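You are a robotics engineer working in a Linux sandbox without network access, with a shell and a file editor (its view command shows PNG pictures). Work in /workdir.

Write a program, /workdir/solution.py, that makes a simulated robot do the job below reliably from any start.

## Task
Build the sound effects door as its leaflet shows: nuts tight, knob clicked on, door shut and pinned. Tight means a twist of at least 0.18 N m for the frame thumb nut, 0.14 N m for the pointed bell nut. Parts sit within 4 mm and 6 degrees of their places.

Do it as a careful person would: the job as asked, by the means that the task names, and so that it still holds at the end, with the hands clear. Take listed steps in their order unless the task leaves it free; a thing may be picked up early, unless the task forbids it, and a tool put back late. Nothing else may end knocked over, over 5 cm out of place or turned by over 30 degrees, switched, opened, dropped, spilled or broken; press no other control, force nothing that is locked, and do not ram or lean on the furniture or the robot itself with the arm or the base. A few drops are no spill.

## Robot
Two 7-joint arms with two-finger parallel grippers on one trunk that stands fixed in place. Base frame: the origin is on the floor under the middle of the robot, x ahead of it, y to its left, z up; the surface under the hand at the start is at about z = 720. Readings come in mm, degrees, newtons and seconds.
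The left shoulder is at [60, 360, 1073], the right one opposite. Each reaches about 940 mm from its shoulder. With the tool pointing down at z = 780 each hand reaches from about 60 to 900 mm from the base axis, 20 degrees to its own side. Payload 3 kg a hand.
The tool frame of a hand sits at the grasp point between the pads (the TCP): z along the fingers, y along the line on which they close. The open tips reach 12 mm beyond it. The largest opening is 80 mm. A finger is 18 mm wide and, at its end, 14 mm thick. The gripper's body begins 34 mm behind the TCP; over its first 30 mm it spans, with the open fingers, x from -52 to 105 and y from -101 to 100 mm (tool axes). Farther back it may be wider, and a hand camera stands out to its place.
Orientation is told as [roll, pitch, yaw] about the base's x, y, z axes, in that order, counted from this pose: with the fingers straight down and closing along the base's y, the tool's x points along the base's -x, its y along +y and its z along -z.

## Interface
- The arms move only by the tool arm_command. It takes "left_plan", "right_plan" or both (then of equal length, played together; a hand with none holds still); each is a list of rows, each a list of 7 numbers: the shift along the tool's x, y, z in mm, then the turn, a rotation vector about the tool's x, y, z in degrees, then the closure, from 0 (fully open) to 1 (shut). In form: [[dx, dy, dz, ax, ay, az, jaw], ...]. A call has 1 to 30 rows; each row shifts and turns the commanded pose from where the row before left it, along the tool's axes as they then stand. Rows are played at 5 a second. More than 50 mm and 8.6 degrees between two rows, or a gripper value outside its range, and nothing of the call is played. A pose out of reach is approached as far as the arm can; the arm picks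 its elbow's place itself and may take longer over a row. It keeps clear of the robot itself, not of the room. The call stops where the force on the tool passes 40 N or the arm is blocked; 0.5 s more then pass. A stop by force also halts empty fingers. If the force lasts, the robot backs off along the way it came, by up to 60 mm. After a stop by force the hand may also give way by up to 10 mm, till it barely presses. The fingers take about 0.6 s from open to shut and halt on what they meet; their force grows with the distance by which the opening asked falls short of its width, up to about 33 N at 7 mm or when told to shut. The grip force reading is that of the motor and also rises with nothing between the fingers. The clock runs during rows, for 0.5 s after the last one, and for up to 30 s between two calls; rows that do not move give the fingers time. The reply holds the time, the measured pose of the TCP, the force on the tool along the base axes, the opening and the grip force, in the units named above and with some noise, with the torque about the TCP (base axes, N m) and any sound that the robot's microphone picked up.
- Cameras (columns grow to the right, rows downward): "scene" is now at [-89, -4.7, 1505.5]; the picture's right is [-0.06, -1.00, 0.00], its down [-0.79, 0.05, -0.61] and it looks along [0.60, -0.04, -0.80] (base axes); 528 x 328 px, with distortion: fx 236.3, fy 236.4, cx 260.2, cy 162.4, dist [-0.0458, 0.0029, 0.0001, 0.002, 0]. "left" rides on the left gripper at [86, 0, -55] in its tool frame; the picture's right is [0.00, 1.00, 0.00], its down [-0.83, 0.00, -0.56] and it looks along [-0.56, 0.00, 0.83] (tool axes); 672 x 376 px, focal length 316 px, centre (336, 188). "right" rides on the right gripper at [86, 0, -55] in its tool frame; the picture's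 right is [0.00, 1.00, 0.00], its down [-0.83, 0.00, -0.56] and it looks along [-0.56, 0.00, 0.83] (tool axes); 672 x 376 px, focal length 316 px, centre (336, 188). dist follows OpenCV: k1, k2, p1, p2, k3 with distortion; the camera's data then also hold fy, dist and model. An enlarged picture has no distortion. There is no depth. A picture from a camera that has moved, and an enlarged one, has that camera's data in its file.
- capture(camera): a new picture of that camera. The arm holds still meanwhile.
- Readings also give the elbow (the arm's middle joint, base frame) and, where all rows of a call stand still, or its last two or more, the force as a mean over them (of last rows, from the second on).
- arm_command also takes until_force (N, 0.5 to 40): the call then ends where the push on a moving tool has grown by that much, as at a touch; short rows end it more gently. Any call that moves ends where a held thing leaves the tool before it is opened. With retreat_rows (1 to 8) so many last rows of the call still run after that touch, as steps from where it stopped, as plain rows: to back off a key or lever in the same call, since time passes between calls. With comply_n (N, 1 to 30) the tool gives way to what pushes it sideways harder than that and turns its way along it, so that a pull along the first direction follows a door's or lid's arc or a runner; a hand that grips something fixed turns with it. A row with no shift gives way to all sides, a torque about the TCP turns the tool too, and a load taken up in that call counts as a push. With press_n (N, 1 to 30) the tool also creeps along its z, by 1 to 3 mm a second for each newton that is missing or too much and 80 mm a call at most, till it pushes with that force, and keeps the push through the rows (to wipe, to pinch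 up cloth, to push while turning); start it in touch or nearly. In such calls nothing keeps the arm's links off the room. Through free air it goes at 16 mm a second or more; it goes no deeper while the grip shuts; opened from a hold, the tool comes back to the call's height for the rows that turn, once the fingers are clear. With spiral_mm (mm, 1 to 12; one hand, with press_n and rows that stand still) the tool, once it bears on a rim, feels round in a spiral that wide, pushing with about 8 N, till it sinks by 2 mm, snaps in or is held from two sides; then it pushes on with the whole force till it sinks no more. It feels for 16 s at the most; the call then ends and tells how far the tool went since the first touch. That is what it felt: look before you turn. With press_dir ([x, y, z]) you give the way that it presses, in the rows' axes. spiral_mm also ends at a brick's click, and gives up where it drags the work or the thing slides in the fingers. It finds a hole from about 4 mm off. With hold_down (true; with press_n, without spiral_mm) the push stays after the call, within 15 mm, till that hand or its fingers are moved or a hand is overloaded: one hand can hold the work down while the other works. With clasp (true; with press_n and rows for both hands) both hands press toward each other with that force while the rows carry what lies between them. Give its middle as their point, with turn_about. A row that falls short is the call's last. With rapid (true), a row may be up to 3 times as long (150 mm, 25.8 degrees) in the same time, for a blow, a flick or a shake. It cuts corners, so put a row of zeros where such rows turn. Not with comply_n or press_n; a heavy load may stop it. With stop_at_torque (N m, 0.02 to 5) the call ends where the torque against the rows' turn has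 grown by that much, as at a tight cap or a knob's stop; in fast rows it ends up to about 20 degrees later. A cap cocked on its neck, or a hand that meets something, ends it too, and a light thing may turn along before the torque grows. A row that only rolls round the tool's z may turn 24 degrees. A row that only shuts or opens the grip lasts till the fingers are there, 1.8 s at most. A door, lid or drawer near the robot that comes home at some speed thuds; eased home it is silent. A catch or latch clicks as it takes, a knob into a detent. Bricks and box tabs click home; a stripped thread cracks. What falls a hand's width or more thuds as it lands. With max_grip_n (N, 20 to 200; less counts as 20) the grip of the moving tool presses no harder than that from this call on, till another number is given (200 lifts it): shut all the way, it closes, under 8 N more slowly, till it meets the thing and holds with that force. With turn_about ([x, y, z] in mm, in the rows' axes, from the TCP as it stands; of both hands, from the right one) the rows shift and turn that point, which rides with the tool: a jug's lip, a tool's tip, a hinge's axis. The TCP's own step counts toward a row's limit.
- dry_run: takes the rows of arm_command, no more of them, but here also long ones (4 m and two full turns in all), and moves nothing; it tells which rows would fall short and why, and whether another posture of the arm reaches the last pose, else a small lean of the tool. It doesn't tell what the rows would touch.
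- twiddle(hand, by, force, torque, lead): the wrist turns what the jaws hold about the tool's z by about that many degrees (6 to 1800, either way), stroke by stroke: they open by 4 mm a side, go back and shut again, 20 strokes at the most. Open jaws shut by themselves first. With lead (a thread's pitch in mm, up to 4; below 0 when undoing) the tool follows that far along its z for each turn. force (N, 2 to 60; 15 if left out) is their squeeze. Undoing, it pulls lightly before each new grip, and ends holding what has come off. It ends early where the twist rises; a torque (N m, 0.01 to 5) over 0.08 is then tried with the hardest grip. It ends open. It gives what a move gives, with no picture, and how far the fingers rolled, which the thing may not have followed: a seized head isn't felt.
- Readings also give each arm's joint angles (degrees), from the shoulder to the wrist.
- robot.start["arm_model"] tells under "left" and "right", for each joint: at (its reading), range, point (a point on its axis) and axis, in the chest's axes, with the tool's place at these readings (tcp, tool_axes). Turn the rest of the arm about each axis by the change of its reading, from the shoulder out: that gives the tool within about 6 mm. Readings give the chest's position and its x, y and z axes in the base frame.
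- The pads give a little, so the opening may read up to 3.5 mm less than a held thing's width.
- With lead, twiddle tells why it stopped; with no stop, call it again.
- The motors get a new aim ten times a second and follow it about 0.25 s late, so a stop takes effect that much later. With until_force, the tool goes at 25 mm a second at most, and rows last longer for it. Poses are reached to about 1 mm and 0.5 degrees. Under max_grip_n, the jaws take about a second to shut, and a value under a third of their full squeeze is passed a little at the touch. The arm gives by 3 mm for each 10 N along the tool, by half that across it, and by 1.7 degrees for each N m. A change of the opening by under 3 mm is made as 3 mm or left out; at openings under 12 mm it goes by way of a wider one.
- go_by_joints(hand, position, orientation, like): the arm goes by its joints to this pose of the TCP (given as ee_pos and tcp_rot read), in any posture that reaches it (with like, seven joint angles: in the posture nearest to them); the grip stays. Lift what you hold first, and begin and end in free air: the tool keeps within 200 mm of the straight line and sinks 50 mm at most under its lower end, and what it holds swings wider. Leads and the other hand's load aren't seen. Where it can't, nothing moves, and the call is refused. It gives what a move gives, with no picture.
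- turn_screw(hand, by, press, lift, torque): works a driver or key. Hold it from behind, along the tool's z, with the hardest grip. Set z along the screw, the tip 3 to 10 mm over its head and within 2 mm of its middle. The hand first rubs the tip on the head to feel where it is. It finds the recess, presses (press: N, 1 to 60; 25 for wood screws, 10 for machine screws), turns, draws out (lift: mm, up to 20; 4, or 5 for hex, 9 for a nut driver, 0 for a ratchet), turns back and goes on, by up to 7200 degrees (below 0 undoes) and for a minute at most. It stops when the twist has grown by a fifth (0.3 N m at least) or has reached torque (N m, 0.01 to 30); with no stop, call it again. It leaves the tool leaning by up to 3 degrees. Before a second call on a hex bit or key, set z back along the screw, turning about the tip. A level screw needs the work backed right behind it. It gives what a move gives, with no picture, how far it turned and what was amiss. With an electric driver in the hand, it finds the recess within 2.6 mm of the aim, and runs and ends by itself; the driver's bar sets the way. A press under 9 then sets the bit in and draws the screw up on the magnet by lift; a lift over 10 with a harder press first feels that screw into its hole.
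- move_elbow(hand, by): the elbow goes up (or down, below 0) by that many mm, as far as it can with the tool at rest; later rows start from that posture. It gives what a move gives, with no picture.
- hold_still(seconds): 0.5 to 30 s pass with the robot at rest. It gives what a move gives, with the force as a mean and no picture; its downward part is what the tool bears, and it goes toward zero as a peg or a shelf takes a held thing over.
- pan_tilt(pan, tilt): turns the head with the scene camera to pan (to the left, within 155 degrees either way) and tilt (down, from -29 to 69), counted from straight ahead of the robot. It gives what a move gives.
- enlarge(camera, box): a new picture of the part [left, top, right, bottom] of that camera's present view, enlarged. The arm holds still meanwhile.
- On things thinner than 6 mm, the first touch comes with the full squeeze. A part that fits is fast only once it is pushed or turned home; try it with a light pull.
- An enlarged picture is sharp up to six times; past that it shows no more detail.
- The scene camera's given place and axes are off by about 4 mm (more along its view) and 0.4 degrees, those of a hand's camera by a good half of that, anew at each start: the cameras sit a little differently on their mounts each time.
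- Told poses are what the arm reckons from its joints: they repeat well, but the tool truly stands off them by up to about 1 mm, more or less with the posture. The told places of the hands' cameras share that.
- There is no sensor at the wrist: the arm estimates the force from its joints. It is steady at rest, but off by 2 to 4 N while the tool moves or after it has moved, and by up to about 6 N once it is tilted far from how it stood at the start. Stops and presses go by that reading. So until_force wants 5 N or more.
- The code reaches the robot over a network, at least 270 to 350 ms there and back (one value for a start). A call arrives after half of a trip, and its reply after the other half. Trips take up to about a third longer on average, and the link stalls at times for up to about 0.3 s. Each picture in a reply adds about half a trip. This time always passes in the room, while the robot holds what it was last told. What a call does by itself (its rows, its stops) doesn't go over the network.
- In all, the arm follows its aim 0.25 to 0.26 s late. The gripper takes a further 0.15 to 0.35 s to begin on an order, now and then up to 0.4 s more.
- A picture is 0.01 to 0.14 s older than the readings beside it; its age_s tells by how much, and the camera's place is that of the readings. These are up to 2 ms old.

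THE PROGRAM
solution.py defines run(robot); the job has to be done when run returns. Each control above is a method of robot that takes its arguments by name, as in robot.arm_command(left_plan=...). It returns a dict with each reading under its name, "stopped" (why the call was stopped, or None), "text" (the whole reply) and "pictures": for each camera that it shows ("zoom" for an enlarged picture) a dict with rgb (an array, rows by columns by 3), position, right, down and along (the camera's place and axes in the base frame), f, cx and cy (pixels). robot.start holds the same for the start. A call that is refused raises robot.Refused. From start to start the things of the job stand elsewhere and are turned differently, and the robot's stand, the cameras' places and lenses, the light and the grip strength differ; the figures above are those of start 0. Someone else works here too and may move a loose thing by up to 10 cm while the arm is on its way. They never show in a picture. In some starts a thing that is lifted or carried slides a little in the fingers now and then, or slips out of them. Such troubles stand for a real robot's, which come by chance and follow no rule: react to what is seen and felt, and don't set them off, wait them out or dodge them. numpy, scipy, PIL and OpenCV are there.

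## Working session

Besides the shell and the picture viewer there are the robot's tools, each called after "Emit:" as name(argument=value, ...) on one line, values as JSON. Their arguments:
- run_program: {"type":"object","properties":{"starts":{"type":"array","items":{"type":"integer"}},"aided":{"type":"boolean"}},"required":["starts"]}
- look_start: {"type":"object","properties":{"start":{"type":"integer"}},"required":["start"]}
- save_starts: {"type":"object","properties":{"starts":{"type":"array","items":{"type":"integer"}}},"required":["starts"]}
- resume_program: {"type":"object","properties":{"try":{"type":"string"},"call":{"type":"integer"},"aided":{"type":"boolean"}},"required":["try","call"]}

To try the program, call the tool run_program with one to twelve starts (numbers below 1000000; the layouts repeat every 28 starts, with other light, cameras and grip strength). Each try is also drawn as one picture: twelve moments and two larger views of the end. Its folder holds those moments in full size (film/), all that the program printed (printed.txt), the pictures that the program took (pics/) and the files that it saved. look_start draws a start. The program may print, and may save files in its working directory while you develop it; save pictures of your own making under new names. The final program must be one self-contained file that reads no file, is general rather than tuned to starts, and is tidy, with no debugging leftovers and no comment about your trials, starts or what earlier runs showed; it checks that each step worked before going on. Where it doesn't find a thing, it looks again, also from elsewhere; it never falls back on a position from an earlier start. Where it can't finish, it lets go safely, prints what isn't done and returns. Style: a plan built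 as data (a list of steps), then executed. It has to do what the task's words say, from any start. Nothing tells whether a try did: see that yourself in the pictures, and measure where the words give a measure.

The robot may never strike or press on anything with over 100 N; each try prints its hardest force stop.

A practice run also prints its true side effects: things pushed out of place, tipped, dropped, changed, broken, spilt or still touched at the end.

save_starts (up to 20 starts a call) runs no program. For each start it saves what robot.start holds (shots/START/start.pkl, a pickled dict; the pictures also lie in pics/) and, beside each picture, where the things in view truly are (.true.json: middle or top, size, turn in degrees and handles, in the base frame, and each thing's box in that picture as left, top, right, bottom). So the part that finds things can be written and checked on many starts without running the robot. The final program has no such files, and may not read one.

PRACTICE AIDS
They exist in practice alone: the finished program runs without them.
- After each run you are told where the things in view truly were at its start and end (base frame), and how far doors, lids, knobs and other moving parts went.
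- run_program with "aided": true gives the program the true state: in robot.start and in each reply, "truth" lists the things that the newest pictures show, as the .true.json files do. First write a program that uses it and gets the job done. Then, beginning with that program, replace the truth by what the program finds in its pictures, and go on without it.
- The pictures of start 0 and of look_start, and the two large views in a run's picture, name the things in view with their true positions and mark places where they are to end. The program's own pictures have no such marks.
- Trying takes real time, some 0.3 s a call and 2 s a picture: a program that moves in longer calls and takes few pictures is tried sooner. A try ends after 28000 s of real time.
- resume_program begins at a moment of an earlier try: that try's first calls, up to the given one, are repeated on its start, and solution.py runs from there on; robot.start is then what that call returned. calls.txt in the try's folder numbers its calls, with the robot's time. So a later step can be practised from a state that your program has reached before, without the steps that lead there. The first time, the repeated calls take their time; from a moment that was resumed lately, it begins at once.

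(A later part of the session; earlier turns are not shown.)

```bash
cd /workdir && cat src/50_kinematics.py src/55_grips.py src/60_arm.py
```

```text
# ---------------------------------------------------------------- the arms' build

LINKS = [turn(X, tilt) @ shift(out, 0, up) for out, up, tilt in (
    (0, 0, 0), (0, 0, -90), (0, 316, 90), (82.5, 0, 90), (-82.5, 384, -90), (0, 0, 90), (88, 0, 90))]
FLANGE_TO_TOOL = shift(0, 0, 207) @ turn(Z, 180)
EASY_POSTURE = np.array([0.0, 0, 0, -110, 0, 130, 0])
LENS = shift(85.63, 0, -54.55) @ turn(Y, -34.1) @ turn(Z, 90)
HAND_VIEW = np.array([1.0, 0.56])
PAD_MIDDLE = 3.5
MOST_STRAIN = 4.0
BERTH = 42.0


def slab(low, high, at=np.eye(4)):
    return Shape().box(low, high, at=at, edges=False).solids[0]


def rod(a, b, radius):
    a, b = np.array(a, float), np.array(b, float)
    return shift((a + b) / 2) @ align(Z, b - a), np.array([radius, radius, np.linalg.norm(b - a) / 2]), True


ARM_SOLIDS = [
    (2, rod((0, 0, -316), (0, 0, 0), 65)),
    (3, rod((0, 0, -80), (0, 0, 80), 70)),
    (4, rod((0, 0, -384), (0, 0, -200), 60)),
    (4, slab((-52, -10, -230), (52, 128, 52))),
    (5, rod((0, 0, -48), (0, 0, 20), 50)),
    (5, slab((0, -48, -42), (88, 50, 42))),
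    (6, rod((0, 0, -85), (0, 0, 30), 46)),
]
PALM_SOLIDS = [
    slab((-21, -103, -100), (21, 103, -34)),
    slab((-32, -32, -102), (32, 32, -85)),
    slab((-53, -18, -82), (-28, 18, -44)),
    slab((-14, -16, -15), (14, 16, 15), shift(94, 0, -66) @ turn(Y, -34)),
    rod((30, 0, -92), (90, 0, -66), 8),
    slab((-32, -92, -152), (32, 92, -100)),
    rod((0, 0, -200), (0, 0, -108), 46),
]
FINGER_SOLIDS = [
    slab((-8.8, 0, -5.5), (8.8, 14.5, 12)),
    slab((-9.6, 8, -16), (9.6, 21, -5.5)),
    slab((-10.5, 13, -34), (10.5, 26, -16)),
]
FINGER_EDGES = [
    ((-8.75, 1.5, -5.65), (-8.75, 7, -5.65)), ((8.75, 1.5, -5.55), (8.75, 8, -5.55)),
    ((8.75, 9.8, -5), (8.75, 9.8, 9)), ((8.75, 14.7, -5), (8.75, 14.6, 9)), ((6.5, 2, 11.6), (6.5, 13, 11.6)),
    ((8.75, 16.05, -6), (10.5, 24.35, -21)), ((-8.75, 7.95, -6), (-10.5, 17.1, -21)),
]


def open_fingers():
    """The edges of the wide open fingers that the hand's own camera sees."""
    shape, facing = Shape(), unit(X - Z)
    for ends, side in itertools.product(FINGER_EDGES, (1, -1)):
        shape.line(*(np.add(ends, 40 * Y) * (1, side, 1)), facing, facing)
    return shape


def hand_solids(tools, openings):
    """The solids of a hand, each with its poses for many tool poses."""
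    spread = np.tile(np.eye(4), (len(tools), 1, 1))
    spread[:, 1, 3] = np.divide(openings, 2)
    fingers = [tools @ side @ spread for side in (np.eye(4), turn(Z, 180))]
    return carry(tools, PALM_SOLIDS) + [solid for finger in fingers for solid in carry(finger, FINGER_SOLIDS)]


def carry(poses, solids):
    return [(poses @ at, half, is_round) for at, half, is_round in solids]


def single(solids):
    """Solids that were given with many poses, in the first of these."""
    return [(poses[0], half, is_round) for poses, half, is_round in solids]


def every(solids):
    return [(pose, half, is_round) for poses, half, is_round in solids for pose in poses]


class Kinematics:
    """One arm's joints. Angles are counted alike for both arms, whose readings mirror each other."""

    def __init__(self, side, start):
        model = start["arm_model"][side]
        mirror = 1 if side == "right" else -1
        self.signs, self.zeros = np.array([mirror, 1, mirror, -1, mirror, -1, mirror]), 180.0 * np.eye(7)[5]
        self.shoulder = np.add(start["chest position"], model["point"][0])
        self.low, self.high = np.sort(self.from_reading(np.array(model["range"]).T), axis=0)

    def from_reading(self, angles):
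        return self.signs * np.asarray(angles) + self.zeros

    def to_reading(self, joints):
        return (joints - self.zeros) * self.signs

    def frames(self, joints):
        """The poses of the seven links and of the tool, for many postures at once."""
        angles = np.radians(joints)
        spins = np.zeros(angles.shape + (4, 4)) + np.eye(4)
        spins[..., 0, 0] = spins[..., 1, 1] = np.cos(angles)
        spins[..., 1, 0], spins[..., 0, 1] = np.sin(angles), -np.sin(angles)
        poses = [shift(self.shoulder)]
        for i, link in enumerate(LINKS):
            poses.append(poses[-1] @ link @ spins[..., i, :, :])
        return np.stack(poses[1:] + [poses[-1] @ FLANGE_TO_TOOL], axis=-3)

    def tool(self, joints):
        return self.frames(joints)[..., 7, :, :]

    def link_solids(self, joints):
        frames = self.frames(np.atleast_2d(joints))
        return [(frames[:, link] @ at, half, is_round) for link, (at, half, is_round) in ARM_SOLIDS]

    def solve(self, goals, joints, rounds=12, ease=0.0):
        """Postures near the given ones that reach the goals, and which of them do."""
        joints = np.array(joints, float)
        for done in range(rounds + 1):
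            frames = self.frames(joints)
            tool, axes = frames[:, 7], frames[:, :7, :3, 2]
            spin = Rotation.from_matrix(goals[:, :3, :3] @ tool[:, :3, :3].transpose(0, 2, 1))
            miss = np.c_[(goals[:, :3, 3] - tool[:, :3, 3]) / 300, spin.as_rotvec()]
            if done == rounds:
                return joints, np.linalg.norm(miss, axis=1) < 0.003
            slopes = np.concatenate([np.cross(axes, tool[:, None, :3, 3] - frames[:, :7, :3, 3]) / 300, axes], axis=2)
            inverse = slopes @ np.linalg.inv(slopes.transpose(0, 2, 1) @ slopes + 5e-4 * np.eye(6))
            wish = np.radians(self.relief(joints)) * ease * (done < rounds - 6)
            step = wish + (inverse @ (miss - dot(slopes.transpose(0, 2, 1), wish[:, None]))[..., None])[..., 0]
            step *= np.minimum(1, 0.4 / np.maximum(np.abs(step).max(axis=1, keepdims=True), 1e-9))
            joints = np.clip(joints + np.degrees(step), self.low + 2, self.high - 2)

    def relief(self, joints):
        """The change of each joint that would ease the posture."""
        pushed = np.maximum(self.low + 30 - joints, 0) - np.maximum(joints - self.high + 30, 0)
        return (EASY_POSTURE - joints) * np.array([0.2, 0.1, 0.6, 0, 0.25, 0, 0]) + pushed

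    def strain(self, joints):
        """Near 0 for an easy posture; above 1 close to a joint's end or to full stretch."""
        room = np.minimum(joints - self.low, self.high - joints)
        room[..., 3] = np.minimum(room[..., 3], -joints[..., 3] - 27)
        cramped = (np.maximum(30 - room, 0) / 20) ** 3
        twisted = (joints - EASY_POSTURE) / np.array([200, 200, 100, 1e4, 220, 300, 500])
        return cramped.sum(axis=-1) + (twisted ** 2).sum(axis=-1)

    def postures(self, goals):
        """For each goal a few postures that reach it, with their strains (infinite for a miss)."""
        spins = (-150, -50, 50, 150)
        seeds = np.tile(EASY_POSTURE, (len(goals), len(spins), 1))
        seeds[..., 0] = azimuth((goals[:, :3, 3] - 200 * goals[:, :3, 2] - self.shoulder).T)[:, None]
        seeds[..., 6] = np.clip(spins, self.low[6] + 10, self.high[6] - 10)
        joints, reached = self.solve(np.repeat(goals, len(spins), axis=0), seeds.reshape(-1, 7), 36, 0.5)
        strain = np.where(reached, self.strain(joints), np.inf)
        return joints.reshape(seeds.shape), strain.reshape(seeds.shape[:2])


def height_over_table(solids):
    """The height of the lowest point of solids, each given with many poses, for each of these poses."""
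    heights = []
    for poses, half, is_round in solids:
        up = np.abs(poses[:, 2, :3])
        below = np.hypot(up[:, 0], up[:, 1]) * half[0] + up[:, 2] * half[2] if is_round else up @ half
        heights.append(poses[:, 2, 3] - below - TABLE_Z)
    return np.min(heights, axis=0)


class Room:
    """What an arm must keep clear of: the table and points on all things."""

    def __init__(self, points):
        self.points, self.tree = points, cKDTree(points)

    def clearance(self, solids, enough=30.0, table=True):
        """The least distance from solids, each given with many poses, for each of these poses."""
        least = np.minimum(height_over_table(solids) if table else np.inf, np.full(len(solids[0][0]), float(enough)))
        for poses, half, is_round in solids:
            span = np.linalg.norm(half[1:] if is_round else half)
            nearest = self.tree.query(poses[:, :3, 3], distance_upper_bound=span + enough)[0]
            for i in np.flatnonzero((nearest - span < least) & (least > -5)):
                near = self.points[self.tree.query_ball_point(poses[i, :3, 3], span + max(least[i], 0) + 1e-3)]
                local = (near - poses[i, :3, 3]) @ poses[i, :3, :3]
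                least[i] = distance_to(local, half, is_round).min(initial=least[i])
        return least



# ---------------------------------------------------------------- ways to hold a part


class Grip:
    """A pose of the tool in a part's frame, with the openings on the part and clear of it."""

    def __init__(self, tool, width, cost):
        self.tool, self.width, self.opening, self.cost = tool, width, width + 9, cost
        self.tilt = angle_between(tool[:3, 2], -Z)


def holds(point, closing, width, tilts, cost=0.0, untilted=-Z):
    """Pads round a point and closing along a line, with the tool tilted about that line (0 is from the top)."""
    found = []
    for tilt, side in itertools.product(tilts, (1, -1)):
        along, across = apply(turn(closing, tilt), untilted), side * closing
        pads = frame(np.array([np.cross(across, along), across, along]).T, point)
        found.append(Grip(pads @ shift(0, 0, -PAD_MIDDLE), width, cost))
    return found


def tip_drop(tilt):
    """How far the fingertips' lowest corner lies under the middle of the pads."""
    return 8.5 * abs(np.cos(np.radians(tilt))) + 8.75 * abs(np.sin(np.radians(tilt)))


def upright_holds(width, tips, tilts=(0, 20, 35, 45)):
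    """Holds on a round part that keep the fingertips so high over its foot."""
    return [grip for tilt in tilts for grip in holds((0, 0, tips + tip_drop(tilt)), Y, width, [tilt], tilt / 200)]


def post_holds(x, y, width, middle):
    return (holds((x, y, 151), X, width, range(-120, 121, 15))
            + holds((x, y, middle), X, width, (70, 90, 110), 0.1)
            + holds((0, -1, -17), X, 20, (90, 105, 120, 135), 0.4))


def pin_holds():
    found = holds((0, 0, 42), Y, 13.5, (0, 10, 20), 0.1)
    for tilt in (40, 50, 65, 90, 115, 130):
        found += holds((tip_drop(90 - tilt) - 4.8, 0, 35), Y, 13.5, [tilt])
    for tilt in (65, 90, 115):
        found += holds((tip_drop(90 - tilt) - 4.8, 0, 14), Y, 5.6, [tilt], 0.3)
    for tilt in (0, 20, -20, 40, -40):
        found += holds((tip_drop(tilt) - 4.8, 0, PIN_LENGTH / 2), Z, PIN_LENGTH, [tilt], 0.8, -X)
    return found


HOLDS = {
    "hinge post": post_holds(0, -1, 28, 75),
    "latch post": post_holds(-4.55, 1, 37, 45),
    "door": holds((0, 0, 146), Y, 12, (0, 15, 30, -15, -30)),
    "lintel": [grip for x in (36, -36, 52, -52, 87, -87) for tilt in (0, 20, -20)
               for grip in holds((x, 0, 3 + tip_drop(tilt)), Y, 28, [tilt], abs(x) / 300 + abs(tilt) / 200)],
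    "thumb nut": upright_holds(25.5, 3.5),
    "bell nut": upright_holds(21.5, 3.0),
    "dome": upright_holds(50, 2.0),
    "knob": upright_holds(27, 9.0, (0, 20, 35, 45, 55)),
    "pin": pin_holds(),
}


def hands_of(grips, spin=np.eye(4), back=0.0):
    tools = spin @ np.array([grip.tool for grip in grips]) @ shift(0, 0, -back)
    return hand_solids(tools, [grip.opening for grip in grips])


@functools.cache
def grips_for(kind):
    """All grips on a kind of part in which only the pads touch it."""
    clear = Room(skin(SHAPES[kind].solids, 2.5)).clearance(hands_of(HOLDS[kind]), table=False)
    return [grip for grip, room in zip(HOLDS[kind], clear) if room > 2.5]


@functools.cache
def partners(kind, first):
    """The grips in which a second hand can take a part from the first, with the part's spin between them."""
    room = Room(skin([solid for back in (0, 40) for solid in single(hands_of([first], back=back))], 6.0))
    found = {}
    for spin in (turn(Z, 90), np.eye(4)) if kind in ROUND else (np.eye(4),):
        clear = np.min([room.clearance(hands_of(grips_for(kind), spin, back), 8, False) for back in (0, 40)], axis=0)
        found |= {grip: spin for grip, free in zip(grips_for(kind), clear) if free > 4}
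    return found


# ---------------------------------------------------------------- moving an arm

CHANCE = np.random.default_rng(0)


class Trouble(Exception):
    """A step did not go as it should."""


def told_angles(tool):
    return Rotation.from_matrix((tool @ TOOL_DOWN)[:3, :3]).as_euler("xyz", degrees=True).tolist()


class Arm(Kinematics):
    """One arm with its gripper and its camera."""

    def __init__(self, cell, side):
        super().__init__(side, cell.robot.start)
        self.cell, self.side = cell, side
        self.jaw, self.lens = 0.0, LENS
        self.load, self.in_hand = None, None
        parking = shift(330, 520 if side == "left" else -520, 1100) @ TOOL_DOWN
        postures, strains = self.postures(parking[None])
        self.parked = postures[0, np.argmin(strains[0])]

    def reading(self, name):
        return np.array(self.cell.readings[f"{self.side}_{name}"], float)

    @property
    def pose(self):
        angles = Rotation.from_euler("xyz", self.reading("tcp_rot"), degrees=True)
        return frame(angles.as_matrix(), self.reading("ee_pos")) @ TOOL_DOWN

    @property
    def joints(self):
        return self.from_reading(self.reading("joint angles"))

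    @property
    def opening(self):
        return float(self.reading("grip_width"))

    @property
    def other(self):
        return next(arm for arm in self.cell.arms if arm is not self)

    def solids(self, joints, loaded=True):
        """The solids of the arm, its hand and its load, each with its poses for many postures."""
        tools = self.tool(np.atleast_2d(joints))
        load = carry(tools @ self.in_hand, self.load.shape.solids) if self.load and loaded else []
        return hand_solids(tools, self.opening) + load + self.link_solids(joints)

    def berth(self, joints=None):
        """The arm's solids as the other arm must reckon with them: the robot keeps its links well apart."""
        joints = self.joints if joints is None else joints
        links = [(poses, half + BERTH, is_round) for poses, half, is_round in self.link_solids(joints)]
        return self.solids(joints) + links

    def play(self, poses, **options):
        """Leads the tool through the poses, one a row, and returns the last reply."""
        steps = [twist(inv(a) @ b) for a, b in zip([self.pose] + list(poses), poses)]
        rows = [[*map(float, step), self.jaw] for step in steps]
        for first in range(0, len(rows), 30):
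            reply = self.cell.call("arm_command", **{f"{self.side}_plan": rows[first:first + 30]}, **options)
            if reply["stopped"]:
                break
        return reply

    def line(self, goal, stride=20.0, rest=0, **options):
        """Moves the tool straight to the goal, by about stride mm a row."""
        start = self.pose
        step = twist(inv(start) @ goal)
        rows = int(np.ceil(max(np.linalg.norm(step[:3]) / stride, np.linalg.norm(step[3:]) / 5, 1)))
        poses = [start @ from_twist(step * (i + 1) / rows) for i in range(rows)]
        return self.play(poses + [goal] * rest, **options)

    def expect_free(self, reply):
        if reply["stopped"]:
            raise Trouble(f"the {self.side} arm was stopped: {reply['stopped']}")

    def glide(self, goal, stride=15.0, **options):
        """Moves straight through free air."""
        self.expect_free(self.line(goal, stride, **options))

    def set_opening(self, opening, **options):
        jaw = float(np.clip(1 - opening / 80, 0, 1))
        if jaw != self.jaw or abs(opening - self.opening) > 3:
            self.jaw = jaw
            self.play([self.pose] * 2, **options)

    def way_out(self, joints, room, margin):
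        """The nearest posture with enough room that a straight move reaches without coming closer to anything."""
        tool, here = self.tool(joints), room.clearance(self.solids(joints), margin)[0]
        directions = [Z, -tool[:3, 2], *(unit(heading(side) + rise * Z) for rise in (2, 0.5) for side in range(0, 360, 45))]
        directions, postures = np.array(directions), np.tile(joints, (len(directions), 1))
        best, most = joints, here
        for length in range(12, 260, 12):
            if most >= margin or not len(directions):
                break
            goals = np.array([shift(length * direction) @ tool for direction in directions])
            postures, reached = self.solve(goals, postures, 6)
            clear = np.where(reached, room.clearance(self.solids(postures), margin), -np.inf)
            if clear.max() > most:
                best, most = postures[clear.argmax()], clear.max()
            directions, postures = directions[clear > here - 1.5], postures[clear > here - 1.5]
        return best, most

    def passes(self, a, b, room, margin):
        way = np.linspace(a, b, int(np.abs(b - a).max() / 2) + 2)
        return all(room.clearance(self.solids(way[part]), margin).min() >= margin
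                   for part in (slice(len(way) // 10, None, 5), slice(None)))

    def detour(self, start, end, room, margin):
        """The shortest clear chain of postures from start to end, by way of raised and drawn back ones."""
        between = start + np.clip(CHANCE.uniform(-0.6, 1.6, (90, 1)), 0, 1) * (end - start)
        tools = self.tool(between)
        tools[:, :3, 3] += CHANCE.uniform((-240, -120, 0), (40, 120, 280), (90, 3))
        vias, reached = self.solve(tools, between, 20, 0.2)
        vias = vias[reached & (self.strain(vias) < MOST_STRAIN)]
        nodes = np.vstack([start, end, vias[room.clearance(self.solids(vias), 50) >= margin + 8]])
        places = np.c_[nodes, self.tool(nodes)[:, :3, 3] / 4]
        lengths, clear = np.linalg.norm(places[:, None] - places, axis=2) + 15, set()
        for _ in range(250):
            nexts = dijkstra(lengths, indices=1, return_predecessors=True)[1]
            path = [0]
            while path[-1] not in (1, -9999):
                path.append(nexts[path[-1]])
            if path[-1] != 1:
                break
            for leg in sorted(set(zip(path, path[1:])) - clear):
                if not self.passes(*nodes[list(leg)], room, margin):
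                    lengths[leg] = lengths[leg[::-1]] = np.inf
                    break
                clear.add(leg)
            else:
                return list(nodes[path])
        return None

    def route(self, goal, room):
        """Postures that lead from the present one to the goal without touching anything."""
        (start, first), (end, last) = (self.way_out(joints, room, 36) for joints in (self.joints, goal))
        for margin in np.multiply((0.85, 0.7, 0.45), min(first, last)):
            way = [start, end] if self.passes(start, end, room, margin) else self.detour(start, end, room, margin)
            if way:
                return np.array([self.joints, *way, goal])
        raise Trouble(f"the {self.side} arm finds no clear way")

    def travel(self, goal):
        """Takes the arm to a posture through free air, easing in and out."""
        if max(gap(self.pose, self.tool(goal))) < 2 and np.abs(goal - self.joints).max() < 25:
            return
        way = self.route(goal, self.cell.room(self.other.berth()))
        fine = np.vstack([np.linspace(a, b, 60) for a, b in zip(way, way[1:])])
        tools = self.tool(fine)
        steps = np.array([gap(a, b) for a, b in zip(tools, tools[1:])])
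        cost = np.max([steps[:, 0] / 28, steps[:, 1] / 5.5, np.abs(np.diff(fine, axis=0)).max(axis=1) / 7], axis=0)
        along = np.r_[0, np.cumsum(cost)]
        share = np.linspace(0, 1, int(along[-1] * 1.05) + 3)[1:]
        marks = along[-1] * (share - 0.4 * np.sin(2 * np.pi * share) / (2 * np.pi))
        postures = np.array([np.interp(marks, along, joint) for joint in fine.T]).T
        self.expect_free(self.play(list(self.tool(postures))))
        if np.abs(goal - self.joints).max() > 25:
            self.take_posture(goal)

    def take_posture(self, goal):
        pose = self.tool(goal)
        self.expect_free(self.cell.call("go_by_joints", hand=self.side, position=pose[:3, 3].tolist(),
                                        orientation=told_angles(pose), like=self.to_reading(goal).tolist()))

    def park(self):
        if gap(self.pose, self.tool(self.parked))[0] > 20:
            self.travel(self.parked)

    def capture(self):
        data = self.cell.call("capture", camera=self.side)["pictures"][self.side]
        self.cell.readings[f"{self.side}_tcp_rot"] = told_angles(told_pose(data) @ inv(LENS))
        return Picture(data, self.side, self.pose, self.lens, self.cell.robot_solids())

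    def rate(self, room, paths, openings):
        """Postures for short straight paths of tool poses, and their costs (infinite if one won't do)."""
        count, length = paths.shape[:2]
        postures, costs = np.zeros((count, length, 7)), np.full(count, np.inf)
        hands = hand_solids(paths.reshape(-1, 4, 4), np.repeat(np.broadcast_to(openings, count), length))
        left = np.flatnonzero(height_over_table(hands).reshape(count, length).min(axis=1) > 1.2)
        if len(left):
            joints, strains = self.postures(paths[left, 0])
            postures[left, 0], costs[left] = joints[range(len(left)), strains.argmin(axis=1)], strains.min(axis=1)
        for k in range(1, length):
            left = np.flatnonzero(costs < MOST_STRAIN)
            if len(left):
                postures[left, k], reached = self.solve(paths[left, k], postures[left, k - 1], 18, 0.2)
                costs[left] = np.where(reached, np.maximum(costs[left], self.strain(postures[left, k])), np.inf)
        costs[costs >= MOST_STRAIN] = np.inf
        for k in range(length):
            left = np.flatnonzero(np.isfinite(costs))
            if len(left):
                hand = room.clearance([(poses[left * length + k], *rest) for poses, *rest in hands], 25, False)
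                links = room.clearance(self.link_solids(postures[left, k]), 60)
                costs[left] += np.where(hand > 1.5, (np.maximum(12 - hand, 0) / 12) ** 3 + (25 - hand) / 200, np.inf)
                costs[left] += np.where(links > 20, ((60 - links) / 40) ** 2 / 2, np.inf)
        return postures, costs
```

```bash
cd /workdir && cat src/70_cell.py src/75_choice.py
```

```text
# ---------------------------------------------------------------- the robot and its table

PADS = shift(0, 0, PAD_MIDDLE)
SLIDE_IN_HAND = (0.7, 0.3, 0.7, 0.7, 1.5, 0.7)
LOOSE_ON_TABLE = (6, 6, 0.7, 0.1, 0.1, 5)
STANCE_ERROR = (1.2, 1.2, 1.2, 0.12, 0.12, 0.12)


class Cell:
    """The robot, the things on its table and what is known of where they are."""

    def __init__(self, robot):
        self.robot, self.readings = robot, dict(robot.start)
        self.arms = [Arm(self, side) for side in ("left", "right")]
        self.things = {kind: Thing(kind, kind) for kind in SHAPES if kind != "thumb nut"}
        self.things.update({name: Thing(name, "thumb nut") for name in ("first nut", "second nut")})

    def __getitem__(self, name):
        return self.things[name]

    def call(self, control, **arguments):
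        try:
            reply = getattr(self.robot, control)(**arguments)
        except self.robot.Refused as refusal:
            raise Trouble(f"{control} was refused: {refusal}") from None
        self.readings.update(reply)
        reply["stopped"] = reply.get("stopped") or next((key for key in reply if "out of reach" in key), None)
        for arm in self.arms:
            if arm.load:
                arm.load.pose = arm.pose @ arm.in_hand
        return reply

    def nudge(self, moves, rows=1):
        """Shifts the aims of both hands at once."""
        plans = {f"{arm.side}_plan": [[*(move @ arm.pose[:3, :3] / rows).tolist(), 0, 0, 0, arm.jaw]] * rows
                 for arm, move in moves.items()}
        return self.call("arm_command", **plans)

    def known(self):
        return [thing for thing in self.things.values() if thing.pose is not None]

    def built(self):
        return [self["plinth"]] + [thing for thing in self.things.values() if thing.fitted_by]

    def holder(self, thing):
        return next((arm for arm in self.arms if arm.load is thing), None)

    def room(self, solids=(), without=()):
        """The things that no hand holds, and further solids that are given with many poses."""
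        points = [thing.points() for thing in self.known() if not self.holder(thing) and thing not in without]
        return Room(np.vstack(points + [skin(every(solids), 16.0), [[0, 0, 0]]]))

    def robot_solids(self):
        return [solid for arm in self.arms for solid in single(arm.solids(arm.joints, loaded=False))]

    def enlarge(self, picture, point, across):
        """An enlarged picture that is about so many mm high round a point, if the point is in view."""
        local = apply(inv(picture.eye), point)
        if local[2] < 20 or not picture.shows(picture.pixels(local)):
            return []
        half = picture.size / 2 / np.clip(picture.size[1] * local[2] / (picture.f * across), 1.5, 6)
        middle = np.clip(picture.pixels(local) + 0.5, half, picture.size - half)
        reply = self.call("enlarge", camera=picture.camera, box=np.r_[middle - half, middle + half].tolist())
        return [Picture(reply["pictures"]["zoom"], picture.camera, picture.stance, picture.lens, picture.blockers)]

    def overview(self, pan):
        """One sharp picture of all the table within reach, pieced together from enlargements of the scene."""
        for arm in sorted(self.arms, key=lambda arm: -abs(arm.pose[1, 3])):
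            arm.park()
        self.call("pan_tilt", pan=pan, tilt=48)
        scene, tiles = self.robot.start["pictures"]["scene"], []
        half = np.array(scene["rgb"].shape[1::-1]) / 2 * scene["f"] / OVERVIEW_FOCUS
        for sight in map(np.array, itertools.product((0, -0.49, 0.49), (-0.12, 0.17, -0.41))):
            middle = sight * (1 + scene["dist"][0] * (sight @ sight)) * scene["f"] + (scene["cx"], scene["cy"])
            reply = self.call("enlarge", camera="scene", box=np.r_[middle - half, middle + half].tolist())
            tiles.append(reply["pictures"]["zoom"])
        return Picture(stitched(tiles), "scene", told_pose(tiles[0]), np.eye(4), self.robot_solids())

    def chain(self, thing, chains, camera, doubt=1.0):
        """The links of a thing's pose, with the freedoms that it has where it is."""
        if thing not in chains:
            arm, step = self.holder(thing), thing.fitted_by
            if arm:
                slide = np.add(np.multiply(SLIDE_IN_HAND, (doubt, 1, doubt, 1, doubt, 1)), 0 if camera == arm.side else STANCE_ERROR)
                chains[thing] = [arm.pose, Unknown(PADS, slide), inv(PADS) @ arm.in_hand]
            elif step:
                pivot = Unknown(inv(self[step.host].pose) @ thing.pose @ shift(step.pivot), step.play)
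                chains[thing] = self.chain(self[step.host], chains, camera) + [pivot, inv(shift(step.pivot))]
            else:
                chains[thing] = [Unknown(thing.spot(), LOOSE_ON_TABLE), thing.rest]
        return chains[thing]

    def attempt(self, pictures, things, reaches):
        """One fit of things to pictures: the things' chains and the shares of their edges that were found."""
        camera, chains, errors = pictures[0].camera, {}, {id(pictures[0].stance): np.eye(4)}
        views = [(picture, [picture.stance, errors.setdefault(id(picture.stance), Unknown(np.eye(4), STANCE_ERROR)),
                            picture.lens], picture.blockers, []) for picture in pictures]
        items = [(thing.shape, self.chain(thing, chains, camera, reaches[0] / 1.5)) for thing in things]
        others = [solid for thing in self.known() if thing not in things for solid in thing.solids()]
        return chains, np.array(fit(views, items, others, reaches))

    def measure(self, pictures, things, needed=None):
        """Fits things to pictures, in the terms of the first picture's stance.

        Returns the things that agree too little with the pictures; if there are any, nothing changes.
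        """
        chains, shares = self.attempt(pictures, things, (1.5, 1.2, 0.8, 0.8))
        for reaches, enough in (((5, 2.5, 1.2, 0.8), 0.97), ((12, 8, 5, 2.5, 1.2, 0.8), 0.6)):
            if shares.min() < enough:
                other_chains, other_shares = self.attempt(pictures, things, reaches)
                if other_shares.sum() > shares.sum() + 0.02:
                    chains, shares = other_chains, other_shares
        self.shares = shares
        unseen = [thing for thing, share in zip(things, shares) if share < 0.5 and thing in (needed or things)]
        if not unseen:
            moved = list(things) + (self.built() if self["plinth"] in chains else [])
            for thing, chain in [(thing, self.chain(thing, chains, pictures[0].camera)) for thing in moved]:
                thing.pose = chain_pose(chain)
                if self.holder(thing):
                    self.holder(thing).in_hand = chain_pose(chain[1:])
        return unseen


# ---------------------------------------------------------------- choosing hands, grips and viewpoints

STAND_OFF, LIFT, HOVER = 75.0, 55.0, 9.0
HAND_OVER_COST, GOOD_ENOUGH = 1.0, 3.0


@dataclass(eq=False)
class Stand:
    """An arm with a grip at a part, whose axes are counted anew by a symmetry."""
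    arm: Arm
    grip: Grip
    symmetry: np.ndarray = None
    postures: np.ndarray = None
    cost: float = 0.0


@dataclass
class Way:
    """The stands in which a part is held in turn, and the meetings at which it changes hands."""
    stands: list
    meetings: list
    cost: float


def stands(cell, part, grips, path):
    """For each arm and grip the best stand on a path of tool poses, a function of the tool's pose in the part."""
    cases = list(itertools.product(grips, part.symmetries))
    paths = np.array([path(symmetry @ grip.tool) for grip, symmetry in cases])
    best = {}
    for arm in cell.arms:
        room = cell.room(arm.other.solids(arm.other.parked, loaded=False), without=[part])
        postures, costs = arm.rate(room, paths, [grip.opening for grip, _ in cases])
        for i in np.argsort(-costs):
            if np.isfinite(costs[i]):
                best[arm, cases[i][0]] = Stand(arm, *cases[i], postures[i], costs[i] + cases[i][0].cost / 2)
    return list(best.values())


def picks(cell, part, pose, grips):
    return stands(cell, part, grips,
                  lambda tool: [pose @ tool @ shift(0, 0, -STAND_OFF), pose @ tool, shift(0, 0, LIFT) @ pose @ tool])


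def placings(cell, step):
    part, seat = cell[step.part], step.seat(cell)
    lead_in, home = seat @ shift(0, 0, step.depth + HOVER) @ shift(step.lead_in), seat @ shift(0, 0, step.drop)
    grips = [grip for grip in grips_for(part.kind) if grip.tilt < step.tilt + 1 and abs(grip.tool[2, 1]) < 0.5]
    return stands(cell, part, grips, lambda tool: [lead_in @ tool, home @ tool, home @ tool @ shift(0, 0, -STAND_OFF)])


def meeting(cell, part, giver, taker):
    """Postures in which one stand can hand a part to another, or None."""
    spin = partners(part.kind, giver.grip)[taker.grip]
    tools = {giver.arm: giver.grip.tool, taker.arm: spin @ taker.grip.tool}
    middle = np.mean([tool[:3, 3] for tool in tools.values()], axis=0)
    turns = Rotation.random(1500, random_state=0).as_matrix()
    inward = {arm: unit([0.4, -np.sign(arm.shoulder[1]), -0.8]) for arm in tools}
    awkward = sum(angle_between(turns @ tool[:3, 2], inward[arm]) ** 2 for arm, tool in tools.items())
    turned = np.array([frame(rotation) @ shift(-middle) for rotation in turns[np.argsort(awkward)[:40]]])
    room = cell.room(without=[part])
    for z, x, y in itertools.product((890, 970, 1070), (430, 520), (0, 130, -130)):
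        poses = shift(x, y, z) @ turned
        poses = poses[room.clearance(carry(poses, part.shape.solids), 40) >= 40]
        if not len(poses):
            continue
        rated = [arm.rate(room, np.stack([poses @ tool @ shift(0, 0, -STAND_OFF), poses @ tool], axis=1), 60)
                 for arm, tool in tools.items()]
        costs = rated[0][1] + rated[1][1]
        for i in np.argsort(costs)[:4]:
            if costs[i] < 1.5 and arms_apart(giver.arm, rated[0][0][i], rated[1][0][i]):
                return rated[0][0][i], rated[1][0][i], spin
    return None


def arms_apart(arm, postures, others):
    """Whether each arm's links keep well clear of the whole other arm."""
    return all(Room(skin(every(a.solids(own, loaded=False)), 25.0)).clearance(a.other.link_solids(theirs), 40).min() >= 40
               for a, own, theirs in ((arm, postures, others), (arm.other, others, postures)))


def best_way(cell, part, starts, ends):
    """The cheapest way from one of the starts to one of the ends, with up to two changes of hands."""
    ways = [Way([start, end], [], start.cost + end.cost) for start in starts for end in ends
            if start.arm is end.arm and start.grip is end.grip]
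    best = min(ways, key=lambda way: way.cost, default=Way([], [], np.inf))
    chains = []
    for start, end in itertools.product(starts, ends):
        cost = start.cost + end.cost + HAND_OVER_COST
        if cost < best.cost and start.arm is not end.arm and end.grip in partners(part.kind, start.grip):
            chains.append(Way([start, end], [], cost))
        if cost + HAND_OVER_COST < best.cost and start.arm is end.arm:
            between = [grip for grip in partners(part.kind, start.grip) if grip in partners(part.kind, end.grip)]
            chains += [Way([start, Stand(start.arm.other, grip), end], [], cost + HAND_OVER_COST + grip.cost)
                       for grip in between if end.grip in partners(part.kind, grip)]
    for way in sorted(chains, key=lambda way: way.cost)[:5]:
        way.meetings = [meeting(cell, part, *pair) for pair in zip(way.stands, way.stands[1:])]
        if all(way.meetings):
            return way
    return best


def way_to_fit(cell, step):
    part = cell[step.part]
    return best_way(cell, part, picks(cell, part, part.pose, grips_for(part.kind)), placings(cell, step))


@contextlib.contextmanager
def supposing(things):
    """Whatever is done to the poses of these things meanwhile is undone afterwards."""
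    kept = [(thing, thing.pose) for thing in things]
    try:
        yield
    finally:
        for thing, pose in kept:
            thing.pose = pose


@contextlib.contextmanager
def foreseeing(cell, step):
    """The table as it will be when this step's turn has come."""
    with supposing(cell.things.values()):
        for earlier in PLAN[:PLAN.index(step)]:
            if not cell[earlier.part].fitted_by:
                cell[earlier.part].pose = earlier.seat(cell)
        yield


def free_spots(cell, part):
    """Poses in which a part could rest on the bare table, the roomiest and handiest first."""
    yaws = [0] if part.kind in ROUND and abs(part.rest[2, 2]) > 0.9 else range(0, 360, 30)
    spots = np.array([on_table(x, y, yaw) for x in range(340, 760, 25) for y in range(-500, 501, 25) for yaw in yaws])
    outline = apply(part.rest, part.skin[::max(1, len(part.skin) // 40)]) * (1, 1, 0)
    points = np.einsum("nij,kj->nki", spots[:, :3, :3], outline) + spots[:, None, :3, 3]
    others = np.vstack([thing.points()[::3] for thing in cell.known() if thing is not part])
    room = cKDTree(others[:, :2]).query(points[..., :2], distance_upper_bound=70)[0].min(axis=1)
    to_plinth = np.linalg.norm(spots[:, :2, 3] - cell["plinth"].pose[:2, 3], axis=1)
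    costs = (np.maximum(70 - room, 0) / 30 + np.maximum(230 - to_plinth, 0) / 60
             + np.hypot(spots[:, 0, 3] - 480, spots[:, 1, 3] / 2) / 150)
    costs += np.random.default_rng(0).uniform(0, 0.6, len(costs))
    usable = np.flatnonzero((room > 22) & cell.bare(points).all(axis=1))
    return spots[usable[np.argsort(costs[usable])]] @ part.rest


def way_to_better_spot(cell, step):
    """A way to a spot from which the part can be fitted when its turn has come, and that spot."""
    part = cell[step.part]
    starts = picks(cell, part, part.pose, grips_for(part.kind))
    with foreseeing(cell, step):
        ends = placings(cell, step)
    best, least = (None, None), np.inf
    for pose in free_spots(cell, part)[:24 if starts else 0]:
        with foreseeing(cell, step):
            later = best_way(cell, part, picks(cell, part, pose, grips_for(part.kind)), ends).cost
        if later < least:
            way = best_way(cell, part, starts, picks(cell, part, pose, grips_for(part.kind)))
            if way.cost + 2 * later < least:
                best, least = (way, pose), way.cost + 2 * later
        if least < min(start.cost for start in starts) + 2.5:
            break
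    return best


def aim(target, side, elevation, distance):
    """The pose of a camera that looks at a target from a side."""
    along = -heading(side) * np.cos(np.radians(elevation)) - Z * np.sin(np.radians(elevation))
    right = heading(side + 90)
    return frame(np.array([right, np.cross(along, right), along]).T, target - distance * along)


def viewpoint(cell, arm, eyes, costs, keep_off):
    """The best posture for one of the camera poses, turned any way about its view."""
    order = np.argsort(costs)
    order = order[np.isfinite(np.take(costs, order))]
    room, rolls = cell.room(keep_off), [turn(Z, roll) @ inv(LENS) for roll in range(0, 360, 45)]
    best, least = None, np.inf
    for first in range(0, len(order), 12):
        if costs[order[first]] + 0.4 > least:
            break
        batch = np.repeat(order[first:first + 12], len(rolls))
        tools = np.array([eyes[i] @ rolls[k % len(rolls)] for k, i in enumerate(batch)])
        roomy = np.flatnonzero(room.clearance(hand_solids(tools, 80), 35) >= 35)
        if len(roomy):
            postures, rated = arm.rate(room, tools[roomy, None], 80)
            rated += np.take(costs, batch[roomy]) + np.abs(postures[:, 0] - arm.joints).max(axis=1) / 400
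            if rated.min() < least:
                best, least = postures[rated.argmin(), 0], rated.min()
    return best


def watch_posts(cell, step, stand):
    """Postures in which the other hand sees a hovering part meet its place, so that two sides are seen in all."""
    worker, part = stand.arm, cell[step.part]
    with supposing([part]):
        part.pose = step.seat(cell) @ shift(0, 0, step.depth + HOVER) @ stand.symmetry
        tool, groups = part.pose @ inv(worker.in_hand), []
        for mark in apply(part.pose, step.marks):
            for points in (part.points(), np.vstack([thing.points() for thing in cell.built()])):
                distances = np.linalg.norm(points - mark, axis=1)
                groups.append(CHANCE.choice(points[distances < distances.min() + 25], 80))
        solids = [solid for thing in cell.known() for solid in thing.solids()]
    solids += single(hand_solids(tool[None], worker.opening) + worker.link_solids(stand.postures[1]))
    points = np.vstack(groups)
    middle = points.mean(axis=0)

    def shown(eye):
        local = apply(inv(eye), points)
        seen = np.all(np.abs(local[:, :2]) < HAND_VIEW * local[:, 2:], axis=1) & ~hidden(points, eye[:3, 3], solids, -0.8)
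        return seen.reshape(len(groups), -1).mean(axis=1).min()

    eyes = [aim(middle, side, elevation, distance)
            for side in range(0, 360, 20) for elevation in (12, 25, 40, 55) for distance in (230, 320)]
    costs = np.array([4 * max(0.45 - share, 0) if share > 0.08 else np.inf for share in map(shown, eyes)])
    costs += [np.linalg.norm(eye[:3, 3] - middle) / 300 for eye in eyes]
    sights, postures = [tool @ LENS] if shown(tool @ LENS) > 0.15 else [], []
    while len(sights) < 2:
        alike = [sum(2 * (unit(middle - sight[:3, 3]) @ eye[:3, 2]) ** 4 for sight in sights) for eye in eyes]
        posture = viewpoint(cell, worker.other, eyes, costs + alike, worker.berth(stand.postures))
        if posture is None:
            raise Trouble(f"the place of the {part.name} cannot be seen")
        postures.append(posture)
        sights.append(worker.other.tool(posture) @ LENS)
    return postures


def backing(cell, arm, point, push, keep_off):
    """Postures, standing off and close, in which shut fingertips take a push that comes to a point."""
    tips = skin(single(hand_solids(np.eye(4)[None], 0))[len(PALM_SOLIDS):], 3.0)
    paths, costs = [], []
    for aside, down, roll in itertools.product(range(-60, 61, 15), range(0, 61, 15), range(0, 360, 30)):
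        along = -apply(turn(Z, aside), push) * np.cos(np.radians(down)) - Z * np.sin(np.radians(down))
        turned = align(Z, along) @ turn(Z, roll)
        depths = apply(turned, tips) @ push
        nearest = apply(turned, tips[depths < depths.min() + 0.5].mean(axis=0))
        if angle_between(along, -push) < 62:
            paths.append([shift(point + away * push - nearest) @ turned for away in (40, 10)])
            costs.append(angle_between(along, -push) / 150)
    postures, rated = arm.rate(cell.room(keep_off), np.array(paths), 0)
    if not np.isfinite(rated.min()):
        raise Trouble("no hand can back the door")
    return postures[np.argmin(rated + costs)]
```

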